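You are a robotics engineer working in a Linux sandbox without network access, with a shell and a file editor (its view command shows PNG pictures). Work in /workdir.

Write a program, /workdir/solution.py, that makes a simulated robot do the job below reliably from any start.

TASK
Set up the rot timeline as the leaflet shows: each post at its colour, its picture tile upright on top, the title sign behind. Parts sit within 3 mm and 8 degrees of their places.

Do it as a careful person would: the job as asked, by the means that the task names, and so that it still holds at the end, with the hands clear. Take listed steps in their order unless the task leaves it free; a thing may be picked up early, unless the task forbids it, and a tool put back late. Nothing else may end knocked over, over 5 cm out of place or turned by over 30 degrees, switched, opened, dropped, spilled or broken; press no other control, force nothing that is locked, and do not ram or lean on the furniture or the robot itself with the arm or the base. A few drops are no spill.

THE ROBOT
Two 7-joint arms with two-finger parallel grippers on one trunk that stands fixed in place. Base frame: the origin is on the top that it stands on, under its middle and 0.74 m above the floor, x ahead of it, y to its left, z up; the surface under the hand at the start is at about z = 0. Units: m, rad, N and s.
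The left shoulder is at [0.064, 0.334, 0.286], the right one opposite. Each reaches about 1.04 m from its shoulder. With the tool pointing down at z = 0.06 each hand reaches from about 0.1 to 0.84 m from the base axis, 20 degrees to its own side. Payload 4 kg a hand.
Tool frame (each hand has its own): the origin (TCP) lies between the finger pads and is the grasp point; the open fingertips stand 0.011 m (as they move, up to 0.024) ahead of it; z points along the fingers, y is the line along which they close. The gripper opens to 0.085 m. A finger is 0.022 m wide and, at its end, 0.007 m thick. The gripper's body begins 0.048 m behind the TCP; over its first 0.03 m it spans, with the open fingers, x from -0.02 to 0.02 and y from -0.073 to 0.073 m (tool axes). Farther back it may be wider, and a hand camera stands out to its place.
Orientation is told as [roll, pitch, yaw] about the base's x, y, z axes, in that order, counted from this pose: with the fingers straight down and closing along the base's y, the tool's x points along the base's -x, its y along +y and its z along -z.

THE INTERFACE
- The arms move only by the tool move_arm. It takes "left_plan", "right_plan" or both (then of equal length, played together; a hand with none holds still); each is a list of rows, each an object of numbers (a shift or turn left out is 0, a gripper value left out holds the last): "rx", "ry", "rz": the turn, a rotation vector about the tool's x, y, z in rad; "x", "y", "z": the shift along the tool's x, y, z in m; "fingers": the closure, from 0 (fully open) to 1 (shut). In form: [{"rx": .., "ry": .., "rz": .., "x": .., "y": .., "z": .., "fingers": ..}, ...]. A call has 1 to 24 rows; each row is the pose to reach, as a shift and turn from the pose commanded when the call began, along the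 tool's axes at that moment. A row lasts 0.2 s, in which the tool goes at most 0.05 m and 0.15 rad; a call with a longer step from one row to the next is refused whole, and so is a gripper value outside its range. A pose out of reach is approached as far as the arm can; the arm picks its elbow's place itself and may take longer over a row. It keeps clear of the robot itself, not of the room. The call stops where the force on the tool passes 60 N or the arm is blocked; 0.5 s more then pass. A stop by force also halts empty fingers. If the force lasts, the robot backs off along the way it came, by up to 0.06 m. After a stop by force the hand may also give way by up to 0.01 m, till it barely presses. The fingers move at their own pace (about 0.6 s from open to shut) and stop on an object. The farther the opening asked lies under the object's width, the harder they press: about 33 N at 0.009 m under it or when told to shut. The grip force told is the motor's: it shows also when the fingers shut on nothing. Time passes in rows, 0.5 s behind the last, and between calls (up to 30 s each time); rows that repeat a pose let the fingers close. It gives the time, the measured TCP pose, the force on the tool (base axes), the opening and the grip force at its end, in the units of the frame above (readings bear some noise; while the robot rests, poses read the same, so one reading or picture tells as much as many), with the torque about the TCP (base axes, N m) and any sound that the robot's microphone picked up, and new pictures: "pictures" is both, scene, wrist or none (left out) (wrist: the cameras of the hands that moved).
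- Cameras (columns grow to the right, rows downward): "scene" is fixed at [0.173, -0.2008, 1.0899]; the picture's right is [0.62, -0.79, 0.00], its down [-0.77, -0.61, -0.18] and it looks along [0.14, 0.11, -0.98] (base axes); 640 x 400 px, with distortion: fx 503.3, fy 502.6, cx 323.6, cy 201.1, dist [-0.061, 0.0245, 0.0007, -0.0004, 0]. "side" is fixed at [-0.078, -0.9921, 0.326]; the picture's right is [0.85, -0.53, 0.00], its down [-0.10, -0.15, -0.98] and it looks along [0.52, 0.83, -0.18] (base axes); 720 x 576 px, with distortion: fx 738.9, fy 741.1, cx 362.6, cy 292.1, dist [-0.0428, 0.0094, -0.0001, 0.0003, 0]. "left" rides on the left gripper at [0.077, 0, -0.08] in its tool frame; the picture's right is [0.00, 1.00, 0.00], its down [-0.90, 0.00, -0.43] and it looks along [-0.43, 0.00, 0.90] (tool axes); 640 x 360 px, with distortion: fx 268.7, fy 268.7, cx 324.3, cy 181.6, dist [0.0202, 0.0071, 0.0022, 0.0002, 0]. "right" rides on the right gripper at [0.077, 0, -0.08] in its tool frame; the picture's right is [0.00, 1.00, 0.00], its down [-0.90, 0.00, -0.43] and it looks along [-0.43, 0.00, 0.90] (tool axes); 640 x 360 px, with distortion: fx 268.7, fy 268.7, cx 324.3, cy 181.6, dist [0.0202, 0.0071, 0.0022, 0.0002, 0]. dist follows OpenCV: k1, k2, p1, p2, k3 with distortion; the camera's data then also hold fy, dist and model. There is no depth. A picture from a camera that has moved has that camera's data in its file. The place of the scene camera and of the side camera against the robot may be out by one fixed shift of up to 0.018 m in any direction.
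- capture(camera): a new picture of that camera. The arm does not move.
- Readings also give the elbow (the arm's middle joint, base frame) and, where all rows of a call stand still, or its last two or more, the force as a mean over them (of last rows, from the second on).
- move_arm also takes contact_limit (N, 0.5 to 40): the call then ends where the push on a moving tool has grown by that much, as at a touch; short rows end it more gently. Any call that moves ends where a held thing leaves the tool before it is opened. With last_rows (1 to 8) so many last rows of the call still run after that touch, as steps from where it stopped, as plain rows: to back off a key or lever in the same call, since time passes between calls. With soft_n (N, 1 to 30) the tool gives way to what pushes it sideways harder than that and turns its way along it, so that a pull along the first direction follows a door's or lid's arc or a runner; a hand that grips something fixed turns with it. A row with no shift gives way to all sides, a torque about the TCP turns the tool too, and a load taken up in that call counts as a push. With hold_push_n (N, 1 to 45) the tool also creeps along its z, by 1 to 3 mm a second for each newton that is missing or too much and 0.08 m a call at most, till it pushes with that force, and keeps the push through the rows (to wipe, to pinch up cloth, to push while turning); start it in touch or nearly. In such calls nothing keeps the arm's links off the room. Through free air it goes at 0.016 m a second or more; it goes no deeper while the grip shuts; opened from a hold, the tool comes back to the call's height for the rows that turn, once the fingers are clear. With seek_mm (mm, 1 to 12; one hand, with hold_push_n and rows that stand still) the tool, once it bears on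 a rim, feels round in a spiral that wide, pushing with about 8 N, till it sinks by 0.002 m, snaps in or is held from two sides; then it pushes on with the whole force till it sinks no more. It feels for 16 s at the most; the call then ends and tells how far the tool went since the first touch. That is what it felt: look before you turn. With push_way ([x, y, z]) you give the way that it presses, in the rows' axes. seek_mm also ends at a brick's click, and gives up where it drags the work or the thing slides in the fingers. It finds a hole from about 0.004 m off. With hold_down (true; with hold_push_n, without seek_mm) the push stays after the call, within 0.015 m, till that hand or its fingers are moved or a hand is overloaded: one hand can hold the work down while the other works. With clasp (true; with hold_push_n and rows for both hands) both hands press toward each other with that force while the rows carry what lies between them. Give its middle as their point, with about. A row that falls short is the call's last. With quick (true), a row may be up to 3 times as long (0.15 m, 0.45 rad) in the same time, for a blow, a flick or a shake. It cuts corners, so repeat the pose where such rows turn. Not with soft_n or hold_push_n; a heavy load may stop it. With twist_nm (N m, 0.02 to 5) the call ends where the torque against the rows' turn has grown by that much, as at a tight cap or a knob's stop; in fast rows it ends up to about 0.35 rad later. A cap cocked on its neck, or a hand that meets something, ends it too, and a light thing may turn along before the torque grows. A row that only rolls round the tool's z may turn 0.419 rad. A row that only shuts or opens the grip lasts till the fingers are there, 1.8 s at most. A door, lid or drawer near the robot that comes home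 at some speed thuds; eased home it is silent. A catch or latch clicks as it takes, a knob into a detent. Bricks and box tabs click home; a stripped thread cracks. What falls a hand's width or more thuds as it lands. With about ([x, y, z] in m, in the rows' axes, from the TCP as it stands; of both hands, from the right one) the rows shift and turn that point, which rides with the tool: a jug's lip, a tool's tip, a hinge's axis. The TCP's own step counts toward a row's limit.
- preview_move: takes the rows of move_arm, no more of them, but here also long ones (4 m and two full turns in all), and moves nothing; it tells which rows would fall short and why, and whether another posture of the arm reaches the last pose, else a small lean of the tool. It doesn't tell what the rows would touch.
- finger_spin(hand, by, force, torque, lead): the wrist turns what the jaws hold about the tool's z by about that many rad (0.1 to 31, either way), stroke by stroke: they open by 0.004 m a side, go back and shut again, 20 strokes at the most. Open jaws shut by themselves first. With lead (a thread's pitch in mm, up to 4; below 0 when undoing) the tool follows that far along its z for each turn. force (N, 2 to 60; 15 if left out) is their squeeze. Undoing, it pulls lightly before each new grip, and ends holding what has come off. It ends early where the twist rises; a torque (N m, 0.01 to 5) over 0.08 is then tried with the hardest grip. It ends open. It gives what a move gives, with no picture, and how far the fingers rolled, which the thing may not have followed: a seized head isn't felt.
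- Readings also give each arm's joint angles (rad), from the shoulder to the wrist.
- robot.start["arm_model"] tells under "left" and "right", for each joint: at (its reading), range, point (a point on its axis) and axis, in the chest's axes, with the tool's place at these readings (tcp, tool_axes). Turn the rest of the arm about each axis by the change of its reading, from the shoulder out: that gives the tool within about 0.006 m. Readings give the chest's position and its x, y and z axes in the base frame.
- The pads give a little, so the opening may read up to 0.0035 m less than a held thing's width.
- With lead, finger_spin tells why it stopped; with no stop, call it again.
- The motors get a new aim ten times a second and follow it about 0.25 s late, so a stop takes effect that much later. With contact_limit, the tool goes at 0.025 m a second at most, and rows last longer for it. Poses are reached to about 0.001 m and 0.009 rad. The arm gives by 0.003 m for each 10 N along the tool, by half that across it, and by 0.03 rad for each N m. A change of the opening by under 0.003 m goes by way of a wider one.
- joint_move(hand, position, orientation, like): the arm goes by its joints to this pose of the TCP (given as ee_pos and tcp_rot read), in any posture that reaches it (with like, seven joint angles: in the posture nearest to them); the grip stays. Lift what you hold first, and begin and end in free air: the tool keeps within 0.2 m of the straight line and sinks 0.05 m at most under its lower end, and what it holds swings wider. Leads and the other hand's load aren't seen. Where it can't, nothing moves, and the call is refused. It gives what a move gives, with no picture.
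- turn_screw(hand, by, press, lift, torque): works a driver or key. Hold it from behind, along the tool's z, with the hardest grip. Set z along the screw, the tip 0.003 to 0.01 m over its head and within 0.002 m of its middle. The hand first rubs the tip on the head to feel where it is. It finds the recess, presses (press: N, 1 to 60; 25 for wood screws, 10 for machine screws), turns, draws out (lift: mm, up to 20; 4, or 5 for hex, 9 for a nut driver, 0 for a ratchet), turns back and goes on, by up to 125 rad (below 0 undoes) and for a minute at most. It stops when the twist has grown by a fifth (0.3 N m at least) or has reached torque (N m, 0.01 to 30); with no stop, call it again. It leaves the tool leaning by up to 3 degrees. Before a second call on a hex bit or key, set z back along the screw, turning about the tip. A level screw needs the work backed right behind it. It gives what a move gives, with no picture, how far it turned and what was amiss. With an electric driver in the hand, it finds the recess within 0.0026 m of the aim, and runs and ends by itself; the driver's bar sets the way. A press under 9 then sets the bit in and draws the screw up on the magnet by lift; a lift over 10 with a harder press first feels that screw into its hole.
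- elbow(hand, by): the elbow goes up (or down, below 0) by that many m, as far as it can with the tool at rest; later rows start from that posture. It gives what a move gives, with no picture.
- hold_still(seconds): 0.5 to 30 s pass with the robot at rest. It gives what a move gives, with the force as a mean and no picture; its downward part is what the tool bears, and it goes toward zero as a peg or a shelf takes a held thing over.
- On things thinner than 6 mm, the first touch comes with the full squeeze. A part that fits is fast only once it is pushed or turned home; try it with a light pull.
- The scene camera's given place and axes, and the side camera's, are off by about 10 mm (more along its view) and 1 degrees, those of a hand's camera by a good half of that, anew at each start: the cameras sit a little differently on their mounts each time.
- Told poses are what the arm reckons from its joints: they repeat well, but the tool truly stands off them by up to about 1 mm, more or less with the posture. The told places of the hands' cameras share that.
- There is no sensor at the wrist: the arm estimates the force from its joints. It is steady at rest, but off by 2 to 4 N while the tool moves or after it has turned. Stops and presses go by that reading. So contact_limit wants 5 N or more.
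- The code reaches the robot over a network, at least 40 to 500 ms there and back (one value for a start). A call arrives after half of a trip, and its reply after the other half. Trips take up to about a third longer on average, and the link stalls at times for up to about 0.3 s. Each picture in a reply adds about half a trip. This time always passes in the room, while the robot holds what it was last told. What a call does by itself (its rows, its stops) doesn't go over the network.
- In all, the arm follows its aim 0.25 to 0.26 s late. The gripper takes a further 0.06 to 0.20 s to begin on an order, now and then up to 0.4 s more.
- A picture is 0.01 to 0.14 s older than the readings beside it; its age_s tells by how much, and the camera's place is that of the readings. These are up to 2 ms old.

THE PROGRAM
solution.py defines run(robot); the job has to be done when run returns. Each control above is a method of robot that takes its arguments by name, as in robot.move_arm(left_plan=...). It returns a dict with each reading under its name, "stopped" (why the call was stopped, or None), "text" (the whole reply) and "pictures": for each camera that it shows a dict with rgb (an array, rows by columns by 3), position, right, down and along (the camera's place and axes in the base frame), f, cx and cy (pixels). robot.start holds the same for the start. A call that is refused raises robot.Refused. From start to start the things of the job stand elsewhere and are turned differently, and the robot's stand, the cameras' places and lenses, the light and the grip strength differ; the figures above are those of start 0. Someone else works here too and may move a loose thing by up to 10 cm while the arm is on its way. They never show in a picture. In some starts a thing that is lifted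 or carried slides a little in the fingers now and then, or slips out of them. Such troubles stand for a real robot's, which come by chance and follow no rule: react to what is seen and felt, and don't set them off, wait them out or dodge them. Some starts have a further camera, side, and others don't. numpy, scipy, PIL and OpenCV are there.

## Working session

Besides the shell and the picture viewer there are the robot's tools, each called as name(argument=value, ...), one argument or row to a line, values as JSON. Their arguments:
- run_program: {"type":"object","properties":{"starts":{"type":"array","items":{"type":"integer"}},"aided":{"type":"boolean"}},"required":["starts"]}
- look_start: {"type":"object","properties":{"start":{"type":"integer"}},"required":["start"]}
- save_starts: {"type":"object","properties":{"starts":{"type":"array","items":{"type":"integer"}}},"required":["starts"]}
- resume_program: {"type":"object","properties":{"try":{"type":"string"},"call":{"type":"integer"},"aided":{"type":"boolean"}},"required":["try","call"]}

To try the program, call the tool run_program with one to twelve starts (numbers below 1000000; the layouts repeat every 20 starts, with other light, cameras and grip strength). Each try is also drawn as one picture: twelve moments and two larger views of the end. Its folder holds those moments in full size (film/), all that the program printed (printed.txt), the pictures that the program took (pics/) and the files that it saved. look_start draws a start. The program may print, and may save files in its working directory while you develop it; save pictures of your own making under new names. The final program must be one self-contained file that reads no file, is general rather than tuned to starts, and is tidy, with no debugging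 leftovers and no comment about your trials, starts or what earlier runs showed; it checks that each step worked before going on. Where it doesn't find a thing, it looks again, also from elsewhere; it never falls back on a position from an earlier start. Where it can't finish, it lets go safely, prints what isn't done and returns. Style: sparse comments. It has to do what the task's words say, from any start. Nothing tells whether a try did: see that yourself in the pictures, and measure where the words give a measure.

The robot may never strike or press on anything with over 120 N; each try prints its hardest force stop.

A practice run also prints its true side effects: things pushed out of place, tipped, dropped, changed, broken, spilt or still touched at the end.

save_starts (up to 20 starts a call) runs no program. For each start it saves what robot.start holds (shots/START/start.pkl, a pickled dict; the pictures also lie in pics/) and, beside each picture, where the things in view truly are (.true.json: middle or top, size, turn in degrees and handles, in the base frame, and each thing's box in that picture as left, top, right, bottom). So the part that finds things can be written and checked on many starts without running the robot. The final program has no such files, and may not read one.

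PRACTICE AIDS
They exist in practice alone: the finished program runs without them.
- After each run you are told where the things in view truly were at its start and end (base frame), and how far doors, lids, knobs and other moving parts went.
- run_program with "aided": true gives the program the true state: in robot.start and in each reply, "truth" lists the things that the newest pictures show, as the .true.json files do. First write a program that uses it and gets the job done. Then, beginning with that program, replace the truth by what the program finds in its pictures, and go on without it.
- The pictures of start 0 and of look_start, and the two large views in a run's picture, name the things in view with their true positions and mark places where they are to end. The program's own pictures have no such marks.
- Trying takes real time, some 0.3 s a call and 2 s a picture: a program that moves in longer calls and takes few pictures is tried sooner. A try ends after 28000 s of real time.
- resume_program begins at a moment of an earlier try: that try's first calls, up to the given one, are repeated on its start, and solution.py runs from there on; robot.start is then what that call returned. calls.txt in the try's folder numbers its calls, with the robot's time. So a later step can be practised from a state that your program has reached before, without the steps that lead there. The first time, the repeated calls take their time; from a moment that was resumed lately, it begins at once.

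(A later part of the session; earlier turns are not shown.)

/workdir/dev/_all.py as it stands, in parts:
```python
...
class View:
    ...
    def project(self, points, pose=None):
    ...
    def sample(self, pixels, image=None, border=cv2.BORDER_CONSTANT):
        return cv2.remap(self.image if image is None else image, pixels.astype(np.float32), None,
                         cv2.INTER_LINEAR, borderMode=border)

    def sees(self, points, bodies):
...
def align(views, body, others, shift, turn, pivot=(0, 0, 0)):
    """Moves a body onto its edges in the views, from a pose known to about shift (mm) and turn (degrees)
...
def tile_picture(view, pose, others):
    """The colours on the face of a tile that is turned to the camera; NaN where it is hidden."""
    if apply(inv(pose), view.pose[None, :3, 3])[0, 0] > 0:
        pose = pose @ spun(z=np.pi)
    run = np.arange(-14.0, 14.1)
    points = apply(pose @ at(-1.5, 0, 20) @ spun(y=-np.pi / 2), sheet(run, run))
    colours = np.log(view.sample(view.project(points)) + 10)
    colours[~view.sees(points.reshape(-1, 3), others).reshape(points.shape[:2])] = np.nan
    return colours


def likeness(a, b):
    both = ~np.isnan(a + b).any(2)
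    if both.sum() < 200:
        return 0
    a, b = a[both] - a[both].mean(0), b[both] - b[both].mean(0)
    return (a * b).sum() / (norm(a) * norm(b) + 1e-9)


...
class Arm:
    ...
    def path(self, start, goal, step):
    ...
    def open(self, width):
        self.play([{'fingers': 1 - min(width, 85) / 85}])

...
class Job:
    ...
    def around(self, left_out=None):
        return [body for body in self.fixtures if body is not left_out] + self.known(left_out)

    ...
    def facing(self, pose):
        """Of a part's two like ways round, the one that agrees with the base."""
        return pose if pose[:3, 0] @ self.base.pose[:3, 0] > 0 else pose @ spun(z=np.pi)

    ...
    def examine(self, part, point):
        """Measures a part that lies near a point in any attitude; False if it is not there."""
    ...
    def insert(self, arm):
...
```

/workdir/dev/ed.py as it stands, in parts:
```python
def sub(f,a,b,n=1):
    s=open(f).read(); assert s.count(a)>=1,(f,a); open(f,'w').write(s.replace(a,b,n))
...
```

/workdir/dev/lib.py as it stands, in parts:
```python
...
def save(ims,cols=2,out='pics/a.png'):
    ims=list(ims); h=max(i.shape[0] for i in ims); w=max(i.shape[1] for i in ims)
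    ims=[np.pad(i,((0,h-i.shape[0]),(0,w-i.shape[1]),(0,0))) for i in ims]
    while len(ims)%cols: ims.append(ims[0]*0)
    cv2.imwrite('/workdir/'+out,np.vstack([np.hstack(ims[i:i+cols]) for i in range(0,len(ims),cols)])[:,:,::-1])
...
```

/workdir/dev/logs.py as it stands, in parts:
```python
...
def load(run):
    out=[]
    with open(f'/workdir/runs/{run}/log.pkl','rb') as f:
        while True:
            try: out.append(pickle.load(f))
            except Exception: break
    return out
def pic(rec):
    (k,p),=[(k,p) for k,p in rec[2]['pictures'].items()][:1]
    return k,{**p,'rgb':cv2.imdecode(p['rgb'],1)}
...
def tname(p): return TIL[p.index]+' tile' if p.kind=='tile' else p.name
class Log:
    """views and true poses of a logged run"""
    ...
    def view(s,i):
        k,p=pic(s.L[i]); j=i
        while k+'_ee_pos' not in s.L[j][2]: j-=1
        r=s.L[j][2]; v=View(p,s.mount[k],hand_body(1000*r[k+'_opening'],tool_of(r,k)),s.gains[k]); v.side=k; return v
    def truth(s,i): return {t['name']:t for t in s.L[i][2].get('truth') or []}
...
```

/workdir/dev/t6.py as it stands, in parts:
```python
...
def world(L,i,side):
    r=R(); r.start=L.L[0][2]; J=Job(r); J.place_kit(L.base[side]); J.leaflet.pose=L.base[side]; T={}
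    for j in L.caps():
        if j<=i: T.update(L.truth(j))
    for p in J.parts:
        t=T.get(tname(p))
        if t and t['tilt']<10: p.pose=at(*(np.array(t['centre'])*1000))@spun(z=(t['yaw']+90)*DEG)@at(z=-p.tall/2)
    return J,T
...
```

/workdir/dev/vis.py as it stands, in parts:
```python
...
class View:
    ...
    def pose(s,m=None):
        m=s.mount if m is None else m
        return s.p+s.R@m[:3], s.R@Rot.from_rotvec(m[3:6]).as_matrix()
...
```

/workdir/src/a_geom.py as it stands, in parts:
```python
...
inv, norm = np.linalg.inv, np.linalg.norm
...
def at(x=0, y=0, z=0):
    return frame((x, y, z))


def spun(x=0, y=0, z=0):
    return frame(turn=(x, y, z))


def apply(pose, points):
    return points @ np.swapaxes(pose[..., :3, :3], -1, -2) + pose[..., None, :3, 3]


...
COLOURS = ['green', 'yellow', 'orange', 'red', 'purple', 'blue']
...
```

View /workdir/runs/017_start83/film.png

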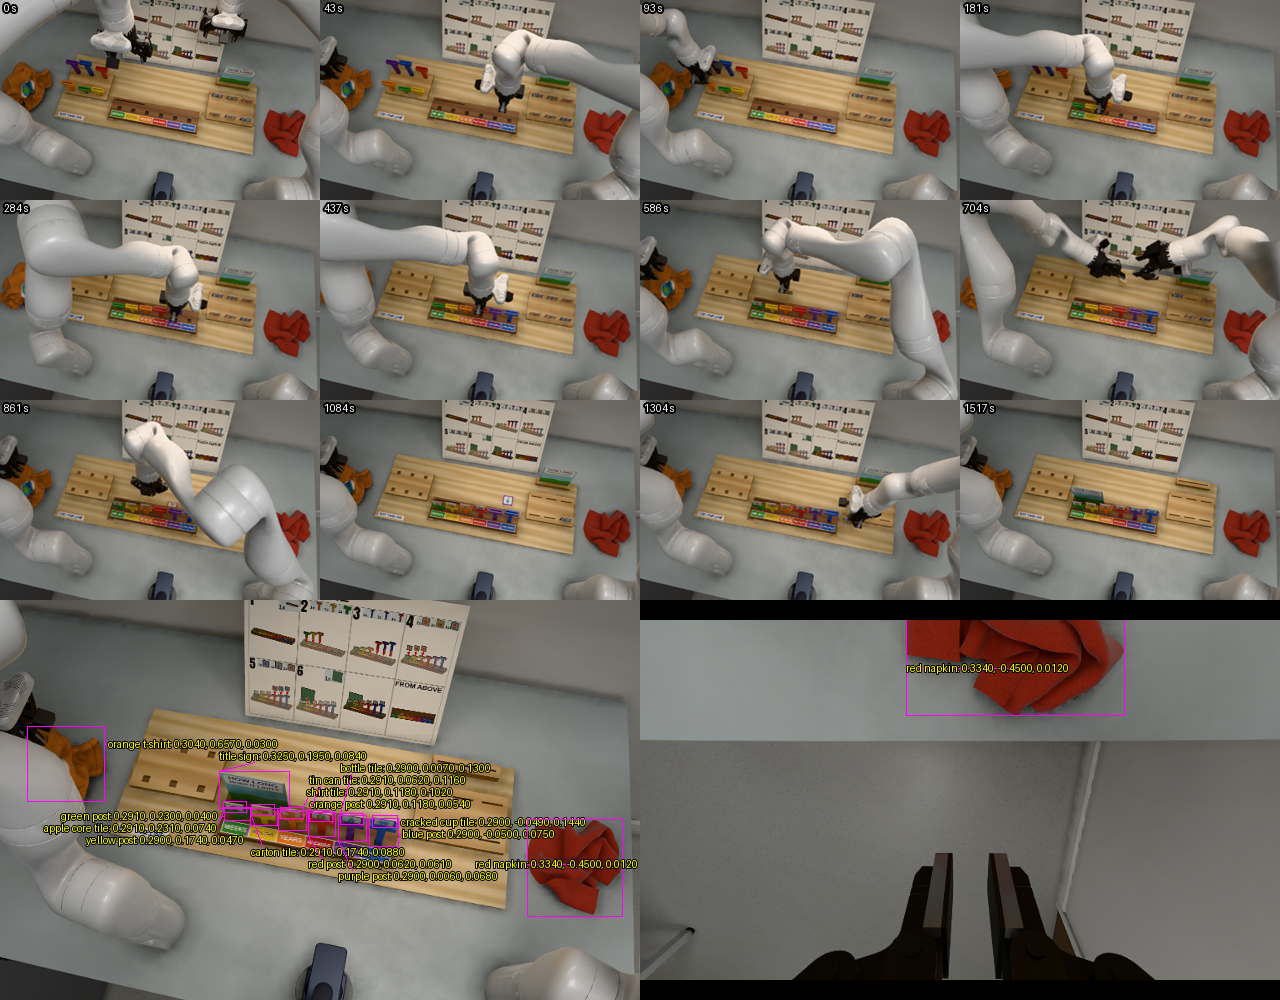

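```bash
cd /workdir/dev && cat lib.py | head -40; cat > t17.py <<'E'
from logs import *
L=Log('017_start83')
caps=L.caps()
sel=[i for i in caps if 671<=i<=678 or 706<=i<=720 or 762<=i<=778 or i>=800]
tiles=[]
for i in sel:
    t=L.truth(i).get('cracked cup tile')
    if not t: continue
    v=L.view(i); c=np.array(t['centre'])*1000
    px=v.project(c[None])[0]; d=norm(c-v.pose[:3,3]); r=int(268*40/d)
    img=pic(L.L[i])[1]['rgb']
    x,y=int(px[0]),int(px[1])
    pad=cv2.copyMakeBorder(img,200,200,200,200,cv2.BORDER_CONSTANT)
    if not(0<=x<640 and 0<=y<360): continue
    crop=cv2.resize(pad[y+200-r:y+200+r,x+200-r:x+200+r],(240,240),interpolation=cv2.INTER_CUBIC)
    cv2.putText(crop,f"{i} y{t.get('yaw')} t{t.get('tilt')}",(2,14),0,0.5,(255,255,0),1)
    tiles.append(crop); print(i,t)
while len(tiles)%5: tiles.append(np.zeros_like(tiles[0]))
im=np.vstack([np.hstack(tiles[k:k+5]) for k in range(0,len(tiles),5)])
cv2.imwrite('/workdir/pics/a.png',im[...,::-1])
E
python3 t17.py | cut -c1-260
```

```text
import glob,pickle,sys,os
_src=''.join(open(f).read() for f in sorted(glob.glob('/workdir/src/*.py')))
open('/workdir/dev/_all.py','w').write(_src)
exec(compile(_src,'/workdir/dev/_all.py','exec'))
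np.set_printoptions(precision=2,suppress=True,linewidth=160)
def tool_of(r,side):
    T=frame(1000*np.array(r[side+'_ee_pos']),Rotation.from_euler('xyz',r[side+'_tcp_rot']).as_rotvec())
    return T@spun(y=np.pi)
def draw(v,bodies,others=(),s=2,all_=False):
    im=cv2.resize(np.clip(v.image,0,255).astype(np.uint8),None,fx=s,fy=s,interpolation=cv2.INTER_CUBIC)
    for b in bodies:
        if not len(b.points): P=apply(b.pose,next(outline(b.boxes,1.5))); ok=np.ones(len(P),bool)&(apply(inv(v.pose),P)[:,2]>5)
        else: P=apply(b.pose,b.points); ok=v.sees(P,[*bodies,*others])
        for u in v.project(P[ok]):
            if abs(u).max()<3000: cv2.circle(im,tuple(np.rint(((u+0.5)*s-0.5)*16).astype(int).tolist()),12,(0,255,255),-1,cv2.LINE_AA,4)
    return im
def save(ims,cols=2,out='pics/a.png'):
    ims=list(ims); h=max(i.shape[0] for i in ims); w=max(i.shape[1] for i in ims)
    ims=[np.pad(i,((0,h-i.shape[0]),(0,w-i.shape[1]),(0,0))) for i in ims]
    while len(ims)%cols: ims.append(ims[0]*0)
    cv2.imwrite('/workdir/'+out,np.vstack([np.hstack(ims[i:i+cols]) for i in range(0,len(ims),cols)])[:,:,::-1])
def ortho(v,T,ra,rb,res,ax=(0,1)):
    A,B=np.meshgrid(np.arange(*ra,res),np.arange(*rb,res)); P=np.zeros(A.shape+(3,)); P[...,ax[0]]=A; P[...,ax[1]]=B
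    return v.sample(v.project(apply(T,P)))
677 {'name': 'cracked cup tile', 'centre': [0.335, -0.265, 0.034], 'size': [0.04, 0.003, 0.04], 'yaw': -90.0, 'tilt': 0, 'foot_top_z': [0.014, 0.054]}
706 {'name': 'cracked cup tile', 'centre': [0.31, -0.124, 0.028], 'size': [0.04, 0.003, 0.04], 'yaw': -172.0, 'tilt': 90, 'foot_top_z': [0.008, 0.048]}
710 {'name': 'cracked cup tile', 'centre': [0.31, -0.124, 0.028], 'size': [0.04, 0.003, 0.04], 'yaw': -172.0, 'tilt': 90, 'foot_top_z': [0.008, 0.048]}
712 {'name': 'cracked cup tile', 'centre': [0.31, -0.124, 0.028], 'size': [0.04, 0.003, 0.04], 'yaw': -172.0, 'tilt': 90, 'foot_top_z': [0.008, 0.048]}
715 {'name': 'cracked cup tile', 'centre': [0.31, -0.124, 0.028], 'size': [0.04, 0.003, 0.04], 'yaw': -172.0, 'tilt': 90, 'foot_top_z': [0.008, 0.048]}
719 {'name': 'cracked cup tile', 'centre': [0.31, -0.124, 0.028], 'size': [0.04, 0.003, 0.04], 'yaw': -172.0, 'tilt': 90, 'foot_top_z': [0.008, 0.048]}
765 {'name': 'cracked cup tile', 'centre': [0.289, -0.09, 0.183], 'size': [0.04, 0.003, 0.04], 'yaw': -101.0, 'tilt': 90, 'foot_top_z': [0.162, 0.203]}
777 {'name': 'cracked cup tile', 'centre': [0.29, -0.049, 0.144], 'size': [0.04, 0.003, 0.04], 'yaw': -59.0, 'tilt': 90, 'foot_top_z': [0.124, 0.164]}
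850 {'name': 'cracked cup tile', 'centre': [0.29, -0.049, 0.144], 'size': [0.04, 0.003, 0.04], 'yaw': -109.0, 'tilt': 90, 'foot_top_z': [0.124, 0.164]}
853 {'name': 'cracked cup tile', 'centre': [0.29, -0.049, 0.144], 'size': [0.04, 0.003, 0.04], 'yaw': -109.0, 'tilt': 90, 'foot_top_z': [0.124, 0.164]}
856 {'name': 'cracked cup tile', 'centre': [0.29, -0.049, 0.144], 'size': [0.04, 0.003, 0.04], 'yaw': -109.0, 'tilt': 90, 'foot_top_z': [0.124, 0.164]}
```

View /workdir/pics/a.png

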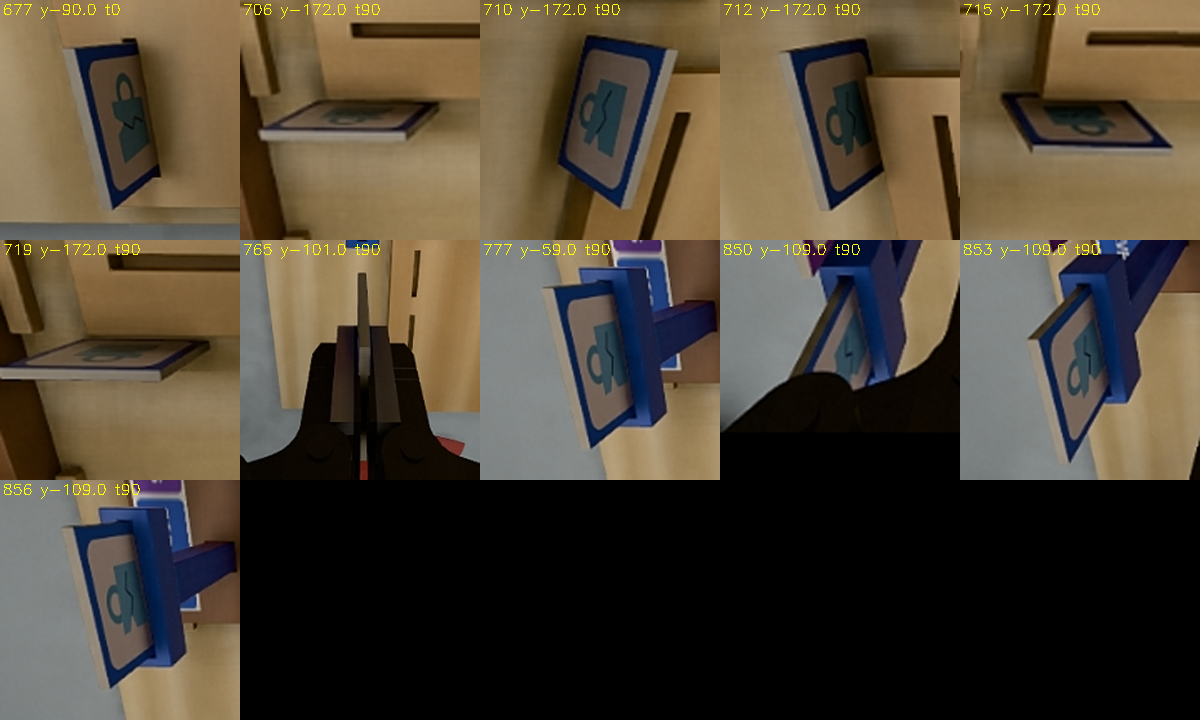

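```bash
cd /workdir/dev && cat t6.py | head -40; cat t16.py | head -60
```

```text
from logs import *
import time
class R: pass
def world(L,i,side):
    r=R(); r.start=L.L[0][2]; J=Job(r); J.place_kit(L.base[side]); J.leaflet.pose=L.base[side]; T={}
    for j in L.caps():
        if j<=i: T.update(L.truth(j))
    for p in J.parts:
        t=T.get(tname(p))
        if t and t['tilt']<10: p.pose=at(*(np.array(t['centre'])*1000))@spun(z=(t['yaw']+90)*DEG)@at(z=-p.tall/2)
    return J,T
def err(p,pose,t): return (pose@at(z=p.tall/2))[:3,3]-np.array(t['centre'])*1000
if __name__=='__main__':
  for run in sys.argv[1:]:
    L=Log(run)
    for m in re.finditer(r'\[(\d+) \d+\] TROUBLE the (\w+) (\w+) (was dropped|slipped)',L.txt):
        i=int(m[1]); c=[j for j in L.caps() if j>i][:7]
        if len(c)<7: continue
        V=[L.view(j) for j in c]; J,T=world(L,c[-1],V[0].side); p=next(q for q in J.parts if q.name==m[2]+' '+m[3]); t=T[tname(p)]; p.lost=True
        t0=time.time(); g=J.guesses(p,V[:3],np.array(t['centre'])*1000+[10,-30,0],130,40)
        print(run,p.name,'far',[(round(float(s),2),round(norm(err(p,P,t)))) for P,s in g[:4]],round(time.time()-t0))
        g=J.guesses(p,V[3:],np.array(t['centre'])*1000+[3,3,0],15+p.tall/3,20); out=[]
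        for p.pose,s in g[:5]:
            align(V[3:],p,J.around(p),2,4,(0,0,p.tall/2)); q=align(V[3:],p,J.around(p),1,2,(0,0,p.tall/2)); out.append((round(float(s),2),round(float(q),2),round(float(norm(err(p,p.pose,t))),1)))
        print('     near',out)
from t6 import *
for run,name in (('016_start65','purple tile'),('016_start71','purple tile'),('016_start77','blue tile')):
    G=Log(run); idx=[int(m[1]) for m in re.finditer(r'\[(\d+) \d+\] == grasp '+name,G.txt)]
    for i in idx[1:3]:
        caps=[j for j in G.caps() if j<=i][-4:]; J,T=world(G,caps[-1],'right'); p=next(q for q in J.parts if q.name==name); c=np.array(T[tname(p)]['centre'])*1000
        V=[G.view(j) for j in caps]; J.circle=lambda *a:V; p.lost=True; t0=time.time(); ok=J.examine(p,c); p.lost=False
        t0=time.time(); ch=J.choose_grip(p); print(run,i,ok,err(p,p.pose,T[tname(p)]),p.pose[:3,0],ch and (ch[0].side,ch[1],ch[2][:3,3],ch[2][:3,2],ch[2][:3,1],ch[4:]),round(time.time()-t0,1))
        class S(Exception): pass
        def tr(arm,goal): print('   drag',arm.side,goal[:3,3],goal[:3,2],goal[:3,0],sys._getframe(1).f_locals['way']); raise S
        J.travel=tr; J.use=lambda a:type('X',(),{'open':lambda s,w:0})(); t0=time.time()
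        try: J.drag(p)
        except S: print('   ',round(time.time()-t0,1))
        except Trouble as e: print('   ',e)
```

```bash
cd /workdir/dev && cat > t18.py <<'E'
from t6 import *
G=Log('017_start83'); name='blue tile'
J,T=world(G,677,'right'); p=next(q for q in J.parts if q.name==name)
v=G.view(677); p.pose=J.facing(p.pose); align([v],p,J.around(p),(1.5,1.5,1),(1,2.5,1),(0,0,5))
ref=tile_picture(v,p.pose,J.around(p))
def show(a): 
    im=np.nan_to_num(np.exp(a)-10,nan=0); return cv2.resize(np.clip(im*1.5,0,255).astype(np.uint8),(150,150),interpolation=cv2.INTER_NEAREST)
rows=[show(ref)]+[show(ref)*0]*3
J,T=world(G,719,'right'); p=next(q for q in J.parts if q.name==name); c=np.array(T[tname(p)]['centre'])*1000
V=[G.view(j) for j in (710,712,715,719)]; J.circle=lambda *a:V; p.lost=True; p.picture=ref; print(J.examine(p,c)); print(p.pose)
for v in V:
    for k in range(4):
        t=p.pose@at(z=20)@spun(x=k*np.pi/2)@at(z=-20); a=tile_picture(v,t,J.around(p)); rows.append(show(a)); print(k,round(float(likeness(ref,a)),2),end='; ')
    print(apply(inv(p.pose), v.pose[None, :3, 3])[0])
save(rows,4)
E
python3 t18.py
```

```text
True
[[  -1.     -0.01   -0.    311.16]
 [   0.01   -1.      0.   -122.89]
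 [  -0.      0.      1.      7.88]
 [   0.      0.      0.      1.  ]]
0 0.72; 1 0.26; 2 0.19; 3 0.67; [ 81.88 -33.53 168.2 ]
0 0.84; 1 0.19; 2 -0.25; 3 0.31; [-77.83 -34.38 168.38]
0 0.8; 1 0.21; 2 -0.16; 3 0.44; [-96.07 -84.37 232.4 ]
0 0.77; 1 0.22; 2 -0.43; 3 0.03; [-34.79  76.66 167.68]
```

View /workdir/pics/a.png

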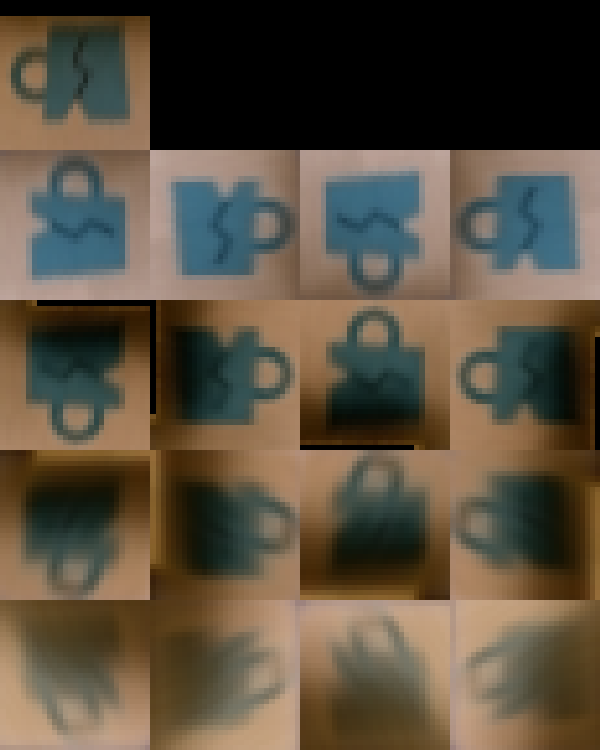

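```bash
cd /workdir/dev && cat > t19.py <<'E'
from t6 import *
import os
out=[]
for run in sys.argv[2:]:
    try: G=Log(run)
    except Exception as e: print(run,e); continue
    refs={}; caps=G.caps()
    for m in re.finditer(r'\[(\d+) \d+\] == (sight|examine) (\w+) tile.*?\[(\d+) \d+\] \2 -> (\w+)',G.txt,re.S):
        a,b,name=int(m[1]),int(m[4]),m[3]+' tile'
        if m[5]!='True': continue
        cs=[j for j in caps if a<j<=b]
        if not cs: continue
        try:
            V=[G.view(j) for j in (cs[-1:] if m[2]=='sight' else cs[-4:])]
            J,T=world(G,cs[-1],V[0].side); p=next(q for q in J.parts if q.name==name); t=T[tname(p)]; c=np.array(t['centre'])*1000
        except Exception as e: print('skip',run,a,repr(e)); continue
        if m[2]=='sight':
            if p.pose is None: continue
            p.pose=J.facing(p.pose); align(V,p,J.around(p),(1.5,1.5,1),(1,2.5,1),(0,0,5))
            if name not in refs:
                refs[name]=tile_picture(V[0],p.pose,J.around(p)); continue
        else:
            if name not in refs: continue
            J.circle=lambda *a:V; p.lost=True; J.turn_upright=lambda *a:None
            if not J.examine(p,c): continue
        V=[v for v in V if abs(apply(inv(p.pose), v.pose[None, :3, 3])[0, 0]) > 30]
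        pics=[[tile_picture(v,p.pose@at(z=20)@spun(x=k*np.pi/2)@at(z=-20),J.around(p)) for k in range(4)] for v in V]
        out.append(dict(run=run,call=a,name=name,kind=m[2],ref=refs[name],pics=pics,tilt=t['tilt'],up=p.pose[:3,2].copy()))
    print(run,len(out),flush=True)
pickle.dump(out,open(sys.argv[1],'wb'))
E
cd /workdir/runs; R=$(ls -d 01[3-7]_*); cd ../dev; (OMP_NUM_THREADS=1 python3 t19.py /tmp/faces1.pkl $(echo "$R" | awk 'NR%2') > /tmp/f1.txt 2>&1 &) ; OMP_NUM_THREADS=1 timeout 570 python3 t19.py /tmp/faces2.pkl $(echo "$R" | awk 'NR%2==0') 2>&1 | tail -5; tail -3 /tmp/f1.txt
```

```text
016_start71 118
016_start77 145
017_start81 168
017_start85 196
017_start91 226
016_start65 118
016_start70 137
016_start72 161
```

```bash
cd /workdir/dev; sleep 100; tail -2 /tmp/f1.txt; ls /tmp/faces*; cat > t20.py <<'E'
from lib import *
D=sum([pickle.load(open(f,'rb')) for f in glob.glob('/tmp/faces*.pkl')],[])
def detail(a,s,chroma=False):
    ok=~np.isnan(a[...,:1]); a=np.nan_to_num(a); 
    if chroma: a=a-chroma*a.mean(2,keepdims=True)
    def bl(s): return cv2.GaussianBlur(np.float32(a*ok),(0,0),s,borderType=cv2.BORDER_CONSTANT)/(cv2.GaussianBlur(np.float32(ok),(0,0),s,borderType=cv2.BORDER_CONSTANT)[...,None]+1e-6)
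    return np.where(ok,bl(s[0])-bl(s[1]),np.nan)
def rowfix(a):
    return a
M={'old':lambda a:a}
for s in ((0.7,2),(0.7,3),(1,2),(1,3),(1,5)):
    for c in (0,0.5,0.8,1): M[f'{s} c{c}']=(lambda s,c:lambda a:detail(a,s,c))(s,c)
M['chroma']=lambda a:a-a.mean(2,keepdims=True)
S={}
for n,f in M.items():
    S[n]=np.array([[np.mean([likeness(f(d['ref']),f(v[k])) for v in d['pics']]) if d['pics'] else 0 for k in range(4)] for d in D])
truth=np.array([0 if d['kind']=='sight' and d['tilt']<10 else -1 for d in D])
cons=sum(S[n] for n in S if n!='old').argmax(1); truth=np.where(truth<0,cons,truth)
ok=np.array([len(d['pics'])>0 for d in D])
for n,s in S.items():
    t=s[np.arange(len(s)),truth]; o=s.copy(); o[np.arange(len(s)),truth]=-9; m=(t-o.max(1))[ok]
    print(n.ljust(16),'wrong',(m<=0).sum(),'margins',np.sort(m)[:6].round(2),'median',np.median(m).round(2),'true min',np.sort(t[ok])[:3].round(2))
print(len(D),sum(d['kind']=='examine' for d in D),(~ok).sum())
E
python3 t20.py
```

```text
017_start83 208
017_start90 262
/tmp/faces1.pkl
/tmp/faces2.pkl
old              wrong 5 margins [-0.45 -0.42  0.    0.    0.    0.01] median 0.59 true min [0. 0. 0.]
(0.7, 2) c0      wrong 3 margins [0.   0.   0.   0.01 0.02 0.06] median 0.53 true min [0. 0. 0.]
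(0.7, 2) c0.5    wrong 4 margins [-0.03  0.    0.    0.    0.04  0.06] median 0.46 true min [0. 0. 0.]
(0.7, 2) c0.8    wrong 5 margins [-0.07 -0.    0.    0.    0.    0.02] median 0.4 true min [0. 0. 0.]
(0.7, 2) c1      wrong 5 margins [-0.08 -0.07  0.    0.    0.    0.01] median 0.37 true min [0. 0. 0.]
(0.7, 3) c0      wrong 4 margins [-0.01  0.    0.    0.    0.05  0.09] median 0.47 true min [0. 0. 0.]
(0.7, 3) c0.5    wrong 3 margins [0.   0.   0.   0.01 0.06 0.07] median 0.42 true min [0. 0. 0.]
(0.7, 3) c0.8    wrong 5 margins [-0.04 -0.02  0.    0.    0.    0.04] median 0.32 true min [0. 0. 0.]
(0.7, 3) c1      wrong 5 margins [-0.11 -0.03  0.    0.    0.    0.03] median 0.3 true min [0. 0. 0.]
(1, 2) c0        wrong 3 margins [0.   0.   0.   0.   0.01 0.07] median 0.53 true min [0. 0. 0.]
(1, 2) c0.5      wrong 4 margins [-0.03  0.    0.    0.    0.05  0.06] median 0.45 true min [0. 0. 0.]
(1, 2) c0.8      wrong 5 margins [-0.06 -0.04  0.    0.    0.    0.03] median 0.38 true min [0. 0. 0.]
(1, 2) c1        wrong 5 margins [-0.11 -0.07  0.    0.    0.    0.02] median 0.35 true min [0. 0. 0.]
(1, 3) c0        wrong 4 margins [-0.02  0.    0.    0.    0.06  0.08] median 0.46 true min [0. 0. 0.]
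(1, 3) c0.5      wrong 3 margins [0.   0.   0.   0.02 0.07 0.07] median 0.4 true min [0. 0. 0.]
(1, 3) c0.8      wrong 5 margins [-0.06 -0.01  0.    0.    0.    0.05] median 0.3 true min [0. 0. 0.]
(1, 3) c1        wrong 5 margins [-0.13 -0.02  0.    0.    0.    0.04] median 0.28 true min [0. 0. 0.]
(1, 5) c0        wrong 5 margins [-0.04 -0.01  0.    0.    0.    0.02] median 0.41 true min [0. 0. 0.]
(1, 5) c0.5      wrong 3 margins [0.   0.   0.   0.01 0.03 0.08] median 0.3 true min [0. 0. 0.]
(1, 5) c0.8      wrong 4 margins [-0.04  0.    0.    0.    0.03  0.04] median 0.24 true min [0. 0. 0.]
(1, 5) c1        wrong 4 margins [-0.13  0.    0.    0.    0.02  0.04] median 0.21 true min [0. 0. 0.]
chroma           wrong 33 margins [-0.15 -0.13 -0.13 -0.12 -0.12 -0.12] median 0.32 true min [-0.16  0.    0.  ]
488 112 0
```

```bash
cd /workdir/dev; cat >> t20.py <<'E'
s=S['(0.7, 2) c0']; t=s[np.arange(len(s)),truth]; o=s.copy(); o[np.arange(len(s)),truth]=-9; m=t-o.max(1)
def show(a): 
    im=np.nan_to_num(np.exp(a)-10,nan=0); return cv2.resize(np.clip(im*1.5,0,255).astype(np.uint8),(100,100),interpolation=cv2.INTER_NEAREST)
rows=[]
for i in np.argsort(m)[:12]:
    d=D[i]; print(d['run'],d['call'],d['name'],d['kind'],d['tilt'],truth[i],s[i],S['old'][i])
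    r=[show(d['ref'])]+[show(v[truth[i]]) for v in d['pics']]; rows+=r+[r[0]*0]*(5-len(r))
save(rows,10)
E
python3 t20.py | tail -12
```

```text
017_start83 834 green tile sight 0 0 [0. 0. 0. 0.] [0. 0. 0. 0.]
016_start66 651 green tile sight 0 0 [0. 0. 0. 0.] [0. 0. 0. 0.]
016_start60 824 green tile sight 0 0 [0. 0. 0. 0.] [0. 0. 0. 0.]
016_start65 976 green tile sight 0 0 [ 0.73 -0.08  0.72 -0.09] [ 0.89 -0.27  0.34 -0.25]
014_start51 639 orange tile examine 90 1 [-0.01  0.12  0.1  -0.02] [0.06 0.16 0.15 0.  ]
016_start77 813 green tile sight 0 0 [ 0.84 -0.06  0.77 -0.06] [ 0.93 -0.25  0.47 -0.19]
014_start51 601 orange tile examine 90 3 [ 0.08 -0.05  0.01  0.15] [0.07 0.07 0.04 0.18]
016_start62 420 green tile sight 0 0 [ 0.85 -0.06  0.77 -0.09] [ 0.94 -0.19  0.4  -0.28]
014_start24 622 green tile sight 0 0 [ 0.83 -0.07  0.73 -0.08] [ 0.92 -0.2   0.31 -0.28]
017_start83 290 green tile sight 0 0 [ 0.94 -0.05  0.83 -0.05] [ 0.97 -0.23  0.51 -0.21]
016_start71 884 green tile sight 0 0 [ 0.9  -0.05  0.79 -0.06] [ 0.93 -0.26  0.41 -0.25]
017_start83 777 green tile sight 0 0 [ 0.91 -0.03  0.8  -0.04] [ 0.96 -0.25  0.46 -0.19]
```

View /workdir/pics/a.png

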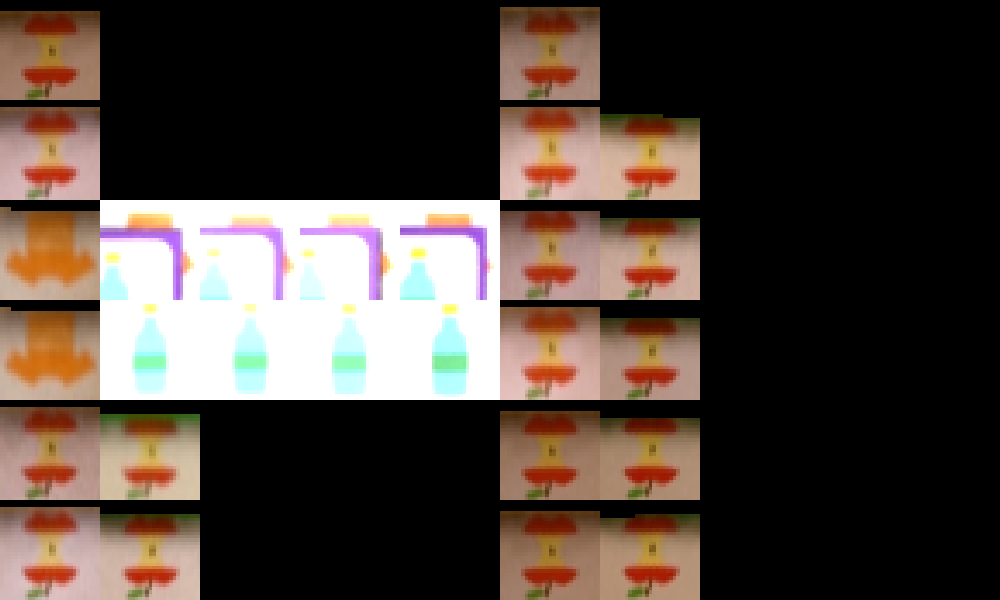

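```bash
cd /workdir/dev; cat > t21.py <<'E'
from lib import *
D=sum([pickle.load(open(f,'rb')) for f in sorted(glob.glob('/tmp/faces*.pkl'))],[])
D=[d for d in D if not(d['run']=='014_start51' and d['name']=='orange tile' and d['call'] in(601,639)) and np.isfinite(d['pics'][0][0]).mean()>0.3]
def detail(a,s,chroma=False):
    ok=~np.isnan(a[...,:1]); a=np.nan_to_num(a); 
    if chroma: a=a-chroma*a.mean(2,keepdims=True)
    def bl(s): return cv2.GaussianBlur(np.float32(a*ok),(0,0),s,borderType=cv2.BORDER_CONSTANT)/(cv2.GaussianBlur(np.float32(ok),(0,0),s,borderType=cv2.BORDER_CONSTANT)[...,None]+1e-6)
    return np.where(ok,bl(s[0])-bl(s[1]),np.nan)
def squash(a,k): return a/np.sqrt(k*k+(a*a).sum(2,keepdims=True))
def white(a):
    ok=~np.isnan(a).any(2); C=np.cov(a[ok].T)+1e-4*np.eye(3); w,V=np.linalg.eigh(C); return a@(V/np.sqrt(w+0.02*w.max()))@V.T
def shifted(a,b,r):
    return max(likeness(a[r+i:29-r+i,r+j:29-r+j],b[r:29-r,r:29-r]) if r else likeness(a,b) for i in range(-r,r+1) for j in range(-r,r+1))
M={'old':(lambda a:a,0)}
for s in ((0.7,2),(1,3),(1,5)):
    for r in (0,1):
        M[f'{s} r{r}']=((lambda s:lambda a:detail(a,s))(s),r)
        M[f'{s} sq r{r}']=((lambda s:lambda a:squash(detail(a,s),0.1))(s),r)
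        M[f'{s} wh r{r}']=((lambda s:lambda a:white(detail(a,s)))(s),r)
S={}
for n,(f,r) in M.items():
    S[n]=[]
    for d in D:
        ref=f(d['ref']); S[n].append([np.mean([shifted(ref,f(v[k]),r) for v in d['pics'] if np.isfinite(v[k]).mean()>0.1]) for k in range(4)])
    S[n]=np.array(S[n])
truth=np.array([0 if d['kind']=='sight' and d['tilt']<10 else -1 for d in D])
cons=sum(S[n] for n in S if n!='old').argmax(1); truth=np.where(truth<0,cons,truth)
names=np.array([d['name'].split()[0] for d in D])
for n,s in S.items():
    t=s[np.arange(len(s)),truth]; o=s.copy(); o[np.arange(len(s)),truth]=-9; m=(t-o.max(1))
    print(n.ljust(16),'wrong',(m<=0).sum(),' '.join(f"{c[:3]} {np.sort(m[names==c])[:2].round(2)} {np.median(m[names==c]):.2f}" for c in COLOURS),'min',t.min().round(2))
E
python3 t21.py
```

```text
old              wrong 2 gre [0.04 0.14] 0.64 yel [0.26 0.26] 0.46 ora [0.08 0.18] 0.57 red [0.1  0.11] 0.69 pur [0.1 0.1] 0.86 blu [-0.45 -0.42] 0.61 min 0.32
(0.7, 2) r0      wrong 0 gre [0.01 0.06] 0.27 yel [0.18 0.19] 0.31 ora [0.44 0.49] 0.68 red [0.12 0.15] 0.25 pur [0.46 0.58] 0.69 blu [0.37 0.42] 0.62 min 0.56
(0.7, 2) sq r0   wrong 0 gre [0.01 0.05] 0.27 yel [0.15 0.19] 0.33 ora [0.42 0.46] 0.67 red [0.22 0.25] 0.36 pur [0.44 0.54] 0.67 blu [0.3  0.35] 0.57 min 0.57
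(0.7, 2) wh r0   wrong 0 gre [0.06 0.14] 0.27 yel [0.13 0.15] 0.34 ora [0.33 0.35] 0.59 red [0.16 0.18] 0.28 pur [0.49 0.59] 0.71 blu [0.19 0.22] 0.52 min 0.43
(0.7, 2) r1      wrong 0 gre [0.02 0.02] 0.11 yel [0.16 0.19] 0.27 ora [0.42 0.51] 0.66 red [0.05 0.05] 0.13 pur [0.41 0.55] 0.68 blu [0.43 0.44] 0.60 min 0.64
(0.7, 2) sq r1   wrong 0 gre [0.03 0.04] 0.12 yel [0.15 0.22] 0.29 ora [0.42 0.49] 0.66 red [0.11 0.11] 0.20 pur [0.39 0.53] 0.67 blu [0.35 0.37] 0.55 min 0.64
(0.7, 2) wh r1   wrong 0 gre [0.06 0.08] 0.18 yel [0.18 0.2 ] 0.33 ora [0.33 0.36] 0.58 red [0.11 0.12] 0.17 pur [0.46 0.59] 0.72 blu [0.22 0.23] 0.48 min 0.46
(1, 3) r0        wrong 0 gre [0.06 0.08] 0.23 yel [0.15 0.17] 0.25 ora [0.41 0.47] 0.66 red [0.13 0.14] 0.20 pur [0.46 0.58] 0.69 blu [0.23 0.27] 0.57 min 0.58
(1, 3) sq r0     wrong 0 gre [0.13 0.16] 0.29 yel [0.2  0.26] 0.38 ora [0.42 0.45] 0.67 red [0.19 0.21] 0.32 pur [0.44 0.53] 0.62 blu [0.16 0.2 ] 0.53 min 0.58
(1, 3) wh r0     wrong 0 gre [0.13 0.18] 0.27 yel [0.21 0.21] 0.34 ora [0.32 0.36] 0.58 red [0.16 0.17] 0.24 pur [0.56 0.59] 0.78 blu [0.02 0.04] 0.44 min 0.41
(1, 3) r1        wrong 0 gre [0.   0.01] 0.09 yel [0.12 0.17] 0.22 ora [0.41 0.52] 0.67 red [0.07 0.07] 0.11 pur [0.41 0.54] 0.67 blu [0.24 0.27] 0.53 min 0.63
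(1, 3) sq r1     wrong 0 gre [0.02 0.03] 0.17 yel [0.17 0.23] 0.35 ora [0.43 0.5 ] 0.69 red [0.11 0.11] 0.23 pur [0.39 0.5 ] 0.60 blu [0.19 0.21] 0.51 min 0.63
(1, 3) wh r1     wrong 0 gre [0.05 0.07] 0.20 yel [0.23 0.24] 0.38 ora [0.34 0.35] 0.60 red [0.09 0.1 ] 0.15 pur [0.52 0.59] 0.74 blu [0.02 0.02] 0.40 min 0.45
(1, 5) r0        wrong 1 gre [0.13 0.13] 0.25 yel [0.18 0.22] 0.30 ora [0.42 0.45] 0.65 red [0.09 0.1 ] 0.22 pur [0.44 0.51] 0.66 blu [-0.01  0.02] 0.52 min 0.53
(1, 5) sq r0     wrong 2 gre [0.14 0.16] 0.39 yel [0.21 0.23] 0.36 ora [0.43 0.43] 0.64 red [0.12 0.14] 0.39 pur [0.36 0.36] 0.64 blu [-0.02 -0.  ] 0.45 min 0.55
(1, 5) wh r0     wrong 2 gre [0.15 0.18] 0.32 yel [0.14 0.24] 0.49 ora [0.24 0.33] 0.61 red [0.14 0.15] 0.26 pur [0.58 0.61] 0.83 blu [-0.19 -0.18] 0.45 min 0.38
(1, 5) r1        wrong 1 gre [0.01 0.02] 0.12 yel [0.15 0.17] 0.28 ora [0.43 0.5 ] 0.67 red [0.03 0.03] 0.16 pur [0.38 0.46] 0.63 blu [-0.    0.02] 0.47 min 0.58
(1, 5) sq r1     wrong 1 gre [0.02 0.02] 0.30 yel [0.21 0.21] 0.32 ora [0.45 0.46] 0.68 red [0.06 0.07] 0.30 pur [0.34 0.34] 0.63 blu [-0.    0.01] 0.44 min 0.59
(1, 5) wh r1     wrong 2 gre [0.04 0.04] 0.27 yel [0.18 0.26] 0.51 ora [0.25 0.37] 0.63 red [0.04 0.04] 0.19 pur [0.54 0.57] 0.77 blu [-0.21 -0.2 ] 0.42 min 0.42
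```

```bash
cd /workdir && cp -r src /tmp/src_017 && cat dev/ed.py && python3 - <<'E'
import sys; sys.path.insert(0,'dev')
from ed import *
sub(B,'''    """The colours on the face of a tile that is turned to the camera; NaN where it is hidden."""''','''    """The drawing on the face of a tile that is turned to the camera, rid of light and shade; NaN where it is hidden."""''')
sub(B,'''    colours = np.log(view.sample(view.project(points)) + 10)
    colours[~view.sees(points.reshape(-1, 3), others).reshape(points.shape[:2])] = np.nan
    return colours
''','''    seen = view.sees(points.reshape(-1, 3), others).reshape(len(run), len(run), 1)
    layers = np.dstack([np.log(view.sample(view.project(points)) + 10), seen]) * seen
    fine, coarse = (cv2.GaussianBlur(layers, (0, 0), blur, borderType=cv2.BORDER_CONSTANT) + 1e-6 for blur in (1, 3))
    detail = fine[..., :3] / fine[..., 3:] - coarse[..., :3] / coarse[..., 3:]
    return np.where(seen, detail / np.hypot(norm(detail, axis=2, keepdims=True), 0.1), np.nan)
''')
E
cd dev; sed -i 's/im=np.nan_to_num(np.exp(a)-10,nan=0)/im=np.nan_to_num(80+80*a,nan=0)/' t18.py; python3 t18.py | tail -4; cd ..; cat runs/017_start81/printed.txt; grep -n "== \|TROUBLE\|HARD\|grip " runs/017_start81/debug.txt | sed -n '/HARD red tile/,$p' | head -70 | cut -c1-150
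```

```text
def sub(f,a,b,n=1):
    s=open(f).read(); assert s.count(a)>=1,(f,a); open(f,'w').write(s.replace(a,b,n))
def between(f,a,b,new):
    s=open(f).read(); i=s.index(a); j=s.index(b,i) if b else len(s); open(f,'w').write(s[:i]+new+s[j:])
A,B,C,D=['/workdir/src/'+n for n in('a_geom.py','b_vision.py','c_arm.py','d_job.py')]
H='/workdir/dev/harness.py'
0 0.79; 1 0.5; 2 0.19; 3 0.34; [  81.88 -148.2   -13.53]
0 0.73; 1 0.49; 2 0.21; 3 0.34; [ -77.83 -148.38  -14.38]
0 0.58; 1 0.44; 2 0.28; 3 0.35; [ -96.07 -212.4   -64.37]
0 0.48; 1 0.37; 2 0.22; 3 0.26; [ -34.79 -147.68   96.66]
the purple post was dropped on purpose
the green tile was dropped on purpose
the red tile was dropped on purpose
the red tile has to wait for more room
the purple tile was dropped on purpose
the blue tile was dropped on purpose
the hand met something on its way to the blue tile
the hand met something on its way to the blue tile
the hand met something on its way to the blue tile
the red tile is hemmed in
side in
            ~~~~~~~~~~^^^^^^^^^^^^^^^^^^^^^^^^^^^^^^^^^^
  File "solution.py", line 824, in watch
    return arm.look()
           ~~~~~~~~^^
  File "solution.py", line 546, in look
    picture = self.robot.capture(camera=self.side)['pictures'][self.side]
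              ~~~~~~~~~~~~~~~~~~^^^^^^^^^^^^^^^^^^
  File "solution.py", line 1340, in call
    if s.n>_MAXCALLS: raise SystemError('dev call limit')
                      ^^^^^^^^^^^^^^^^^^^^^^^^^^^^^^^^^^^
SystemError: dev call limit

cpu 450 calls 1501 time 2468.1
796:[495 796] HARD red tile 4.2814646847019455
799:[497 798] TROUBLE the red tile was dropped on purpose
801:[498 800] == find red tile 
802:[498 800] == follow_kit 
879:[558 884] == examine red tile  
903:[568 902] == examine red tile  
954:[599 948] == examine red tile  
982:[612 968] == bring red tile 
983:[612 968] TROUBLE the red tile has to wait for more room
985:[612 968] == set_up purple tile 
987:[613 974] == sight purple tile 
995:[617 980] == bring purple tile 
996:[617 980] grip right place [ 364.77 -245.03   55.62] [-0.01 -0.   -1.  ] (3, 19)
1011:[631 1006] == insert right purple tile
1016:[635 1010] HARD purple tile 85.30027686692497
1019:[637 1013] TROUBLE the purple tile was dropped on purpose
1021:[638 1014] == find purple tile 
1022:[638 1014] == follow_kit 
1041:[652 1034] == examine purple tile  
1081:[663 1052] == bring purple tile 
1082:[663 1052] grip right pass [ 347.71 -134.33   31.08] [-0. -0. -1.] (40, 48)
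1091:[671 1070] == hand_over right 
1107:[687 1100] == insert left purple tile
1121:[699 1118] == sight purple tile 
1133:[702 1120] == set_up blue tile 
1134:[702 1120] == sight blue tile 
1143:[707 1130] == bring blue tile 
1144:[707 1130] grip right place [ 285.62 -364.47   54.95] [-0.03 -0.   -1.  ] (3, 19)
1152:[714 1139] == insert right blue tile
1157:[718 1145] HARD blue tile 77.77532912612034
1160:[720 1148] TROUBLE the blue tile was dropped on purpose
1161:[720 1148] == find blue tile 
1162:[720 1148] == follow_kit 
1180:[733 1166] == examine blue tile  
1232:[746 1186] == bring blue tile 
1233:[746 1186] == drag blue tile 
1240:[752 1211] == find blue tile 
1241:[752 1211] == follow_kit 
1260:[766 1232] == examine blue tile  
1301:[778 1252] == bring blue tile 
1302:[778 1252] grip right pass [ 333.63 -182.74   31.23] [-0. -0. -1.] (40, 48)
1309:[784 1267] TROUBLE the hand met something on its way to the blue tile
1311:[785 1268] == find blue tile 
1312:[785 1268] == follow_kit 
1339:[807 1307] == examine blue tile  
1382:[819 1327] == bring blue tile 
1383:[819 1327] grip right pass [ 333.6  -182.82   31.59] [-0. -0. -1.] (40, 48)
1390:[825 1344] TROUBLE the hand met something on its way to the blue tile
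1392:[826 1345] == find blue tile 
1393:[826 1345] == follow_kit 
1412:[840 1367] == examine blue tile  
1453:[852 1387] == bring blue tile 
1454:[852 1387] grip right pass [ 333.69 -182.86   31.19] [-0. -0. -1.] (40, 48)
1461:[858 1402] TROUBLE the hand met something on its way to the blue tile
1463:[859 1404] == find blue tile 
1464:[859 1404] == follow_kit 
1491:[881 1443] == examine blue tile  
1532:[893 1463] == bring blue tile 
1533:[893 1463] == drag blue tile 
1540:[899 1484] == find blue tile 
1541:[899 1484] == follow_kit 
1560:[913 1505] == examine blue tile  
1600:[924 1524] == bring blue tile 
1601:[924 1524] grip right pass [ 353.84 -146.4    31.19] [-0. -0. -1.] (40, 48)
1610:[932 1543] == hand_over right 
1628:[950 1576] == insert left blue tile
1646:[966 1599] == sight blue tile 
1658:[969 1601] == set_up red post 
1659:[969 1601] == sight red post 
1667:[972 1603] == set_up green tile 
```

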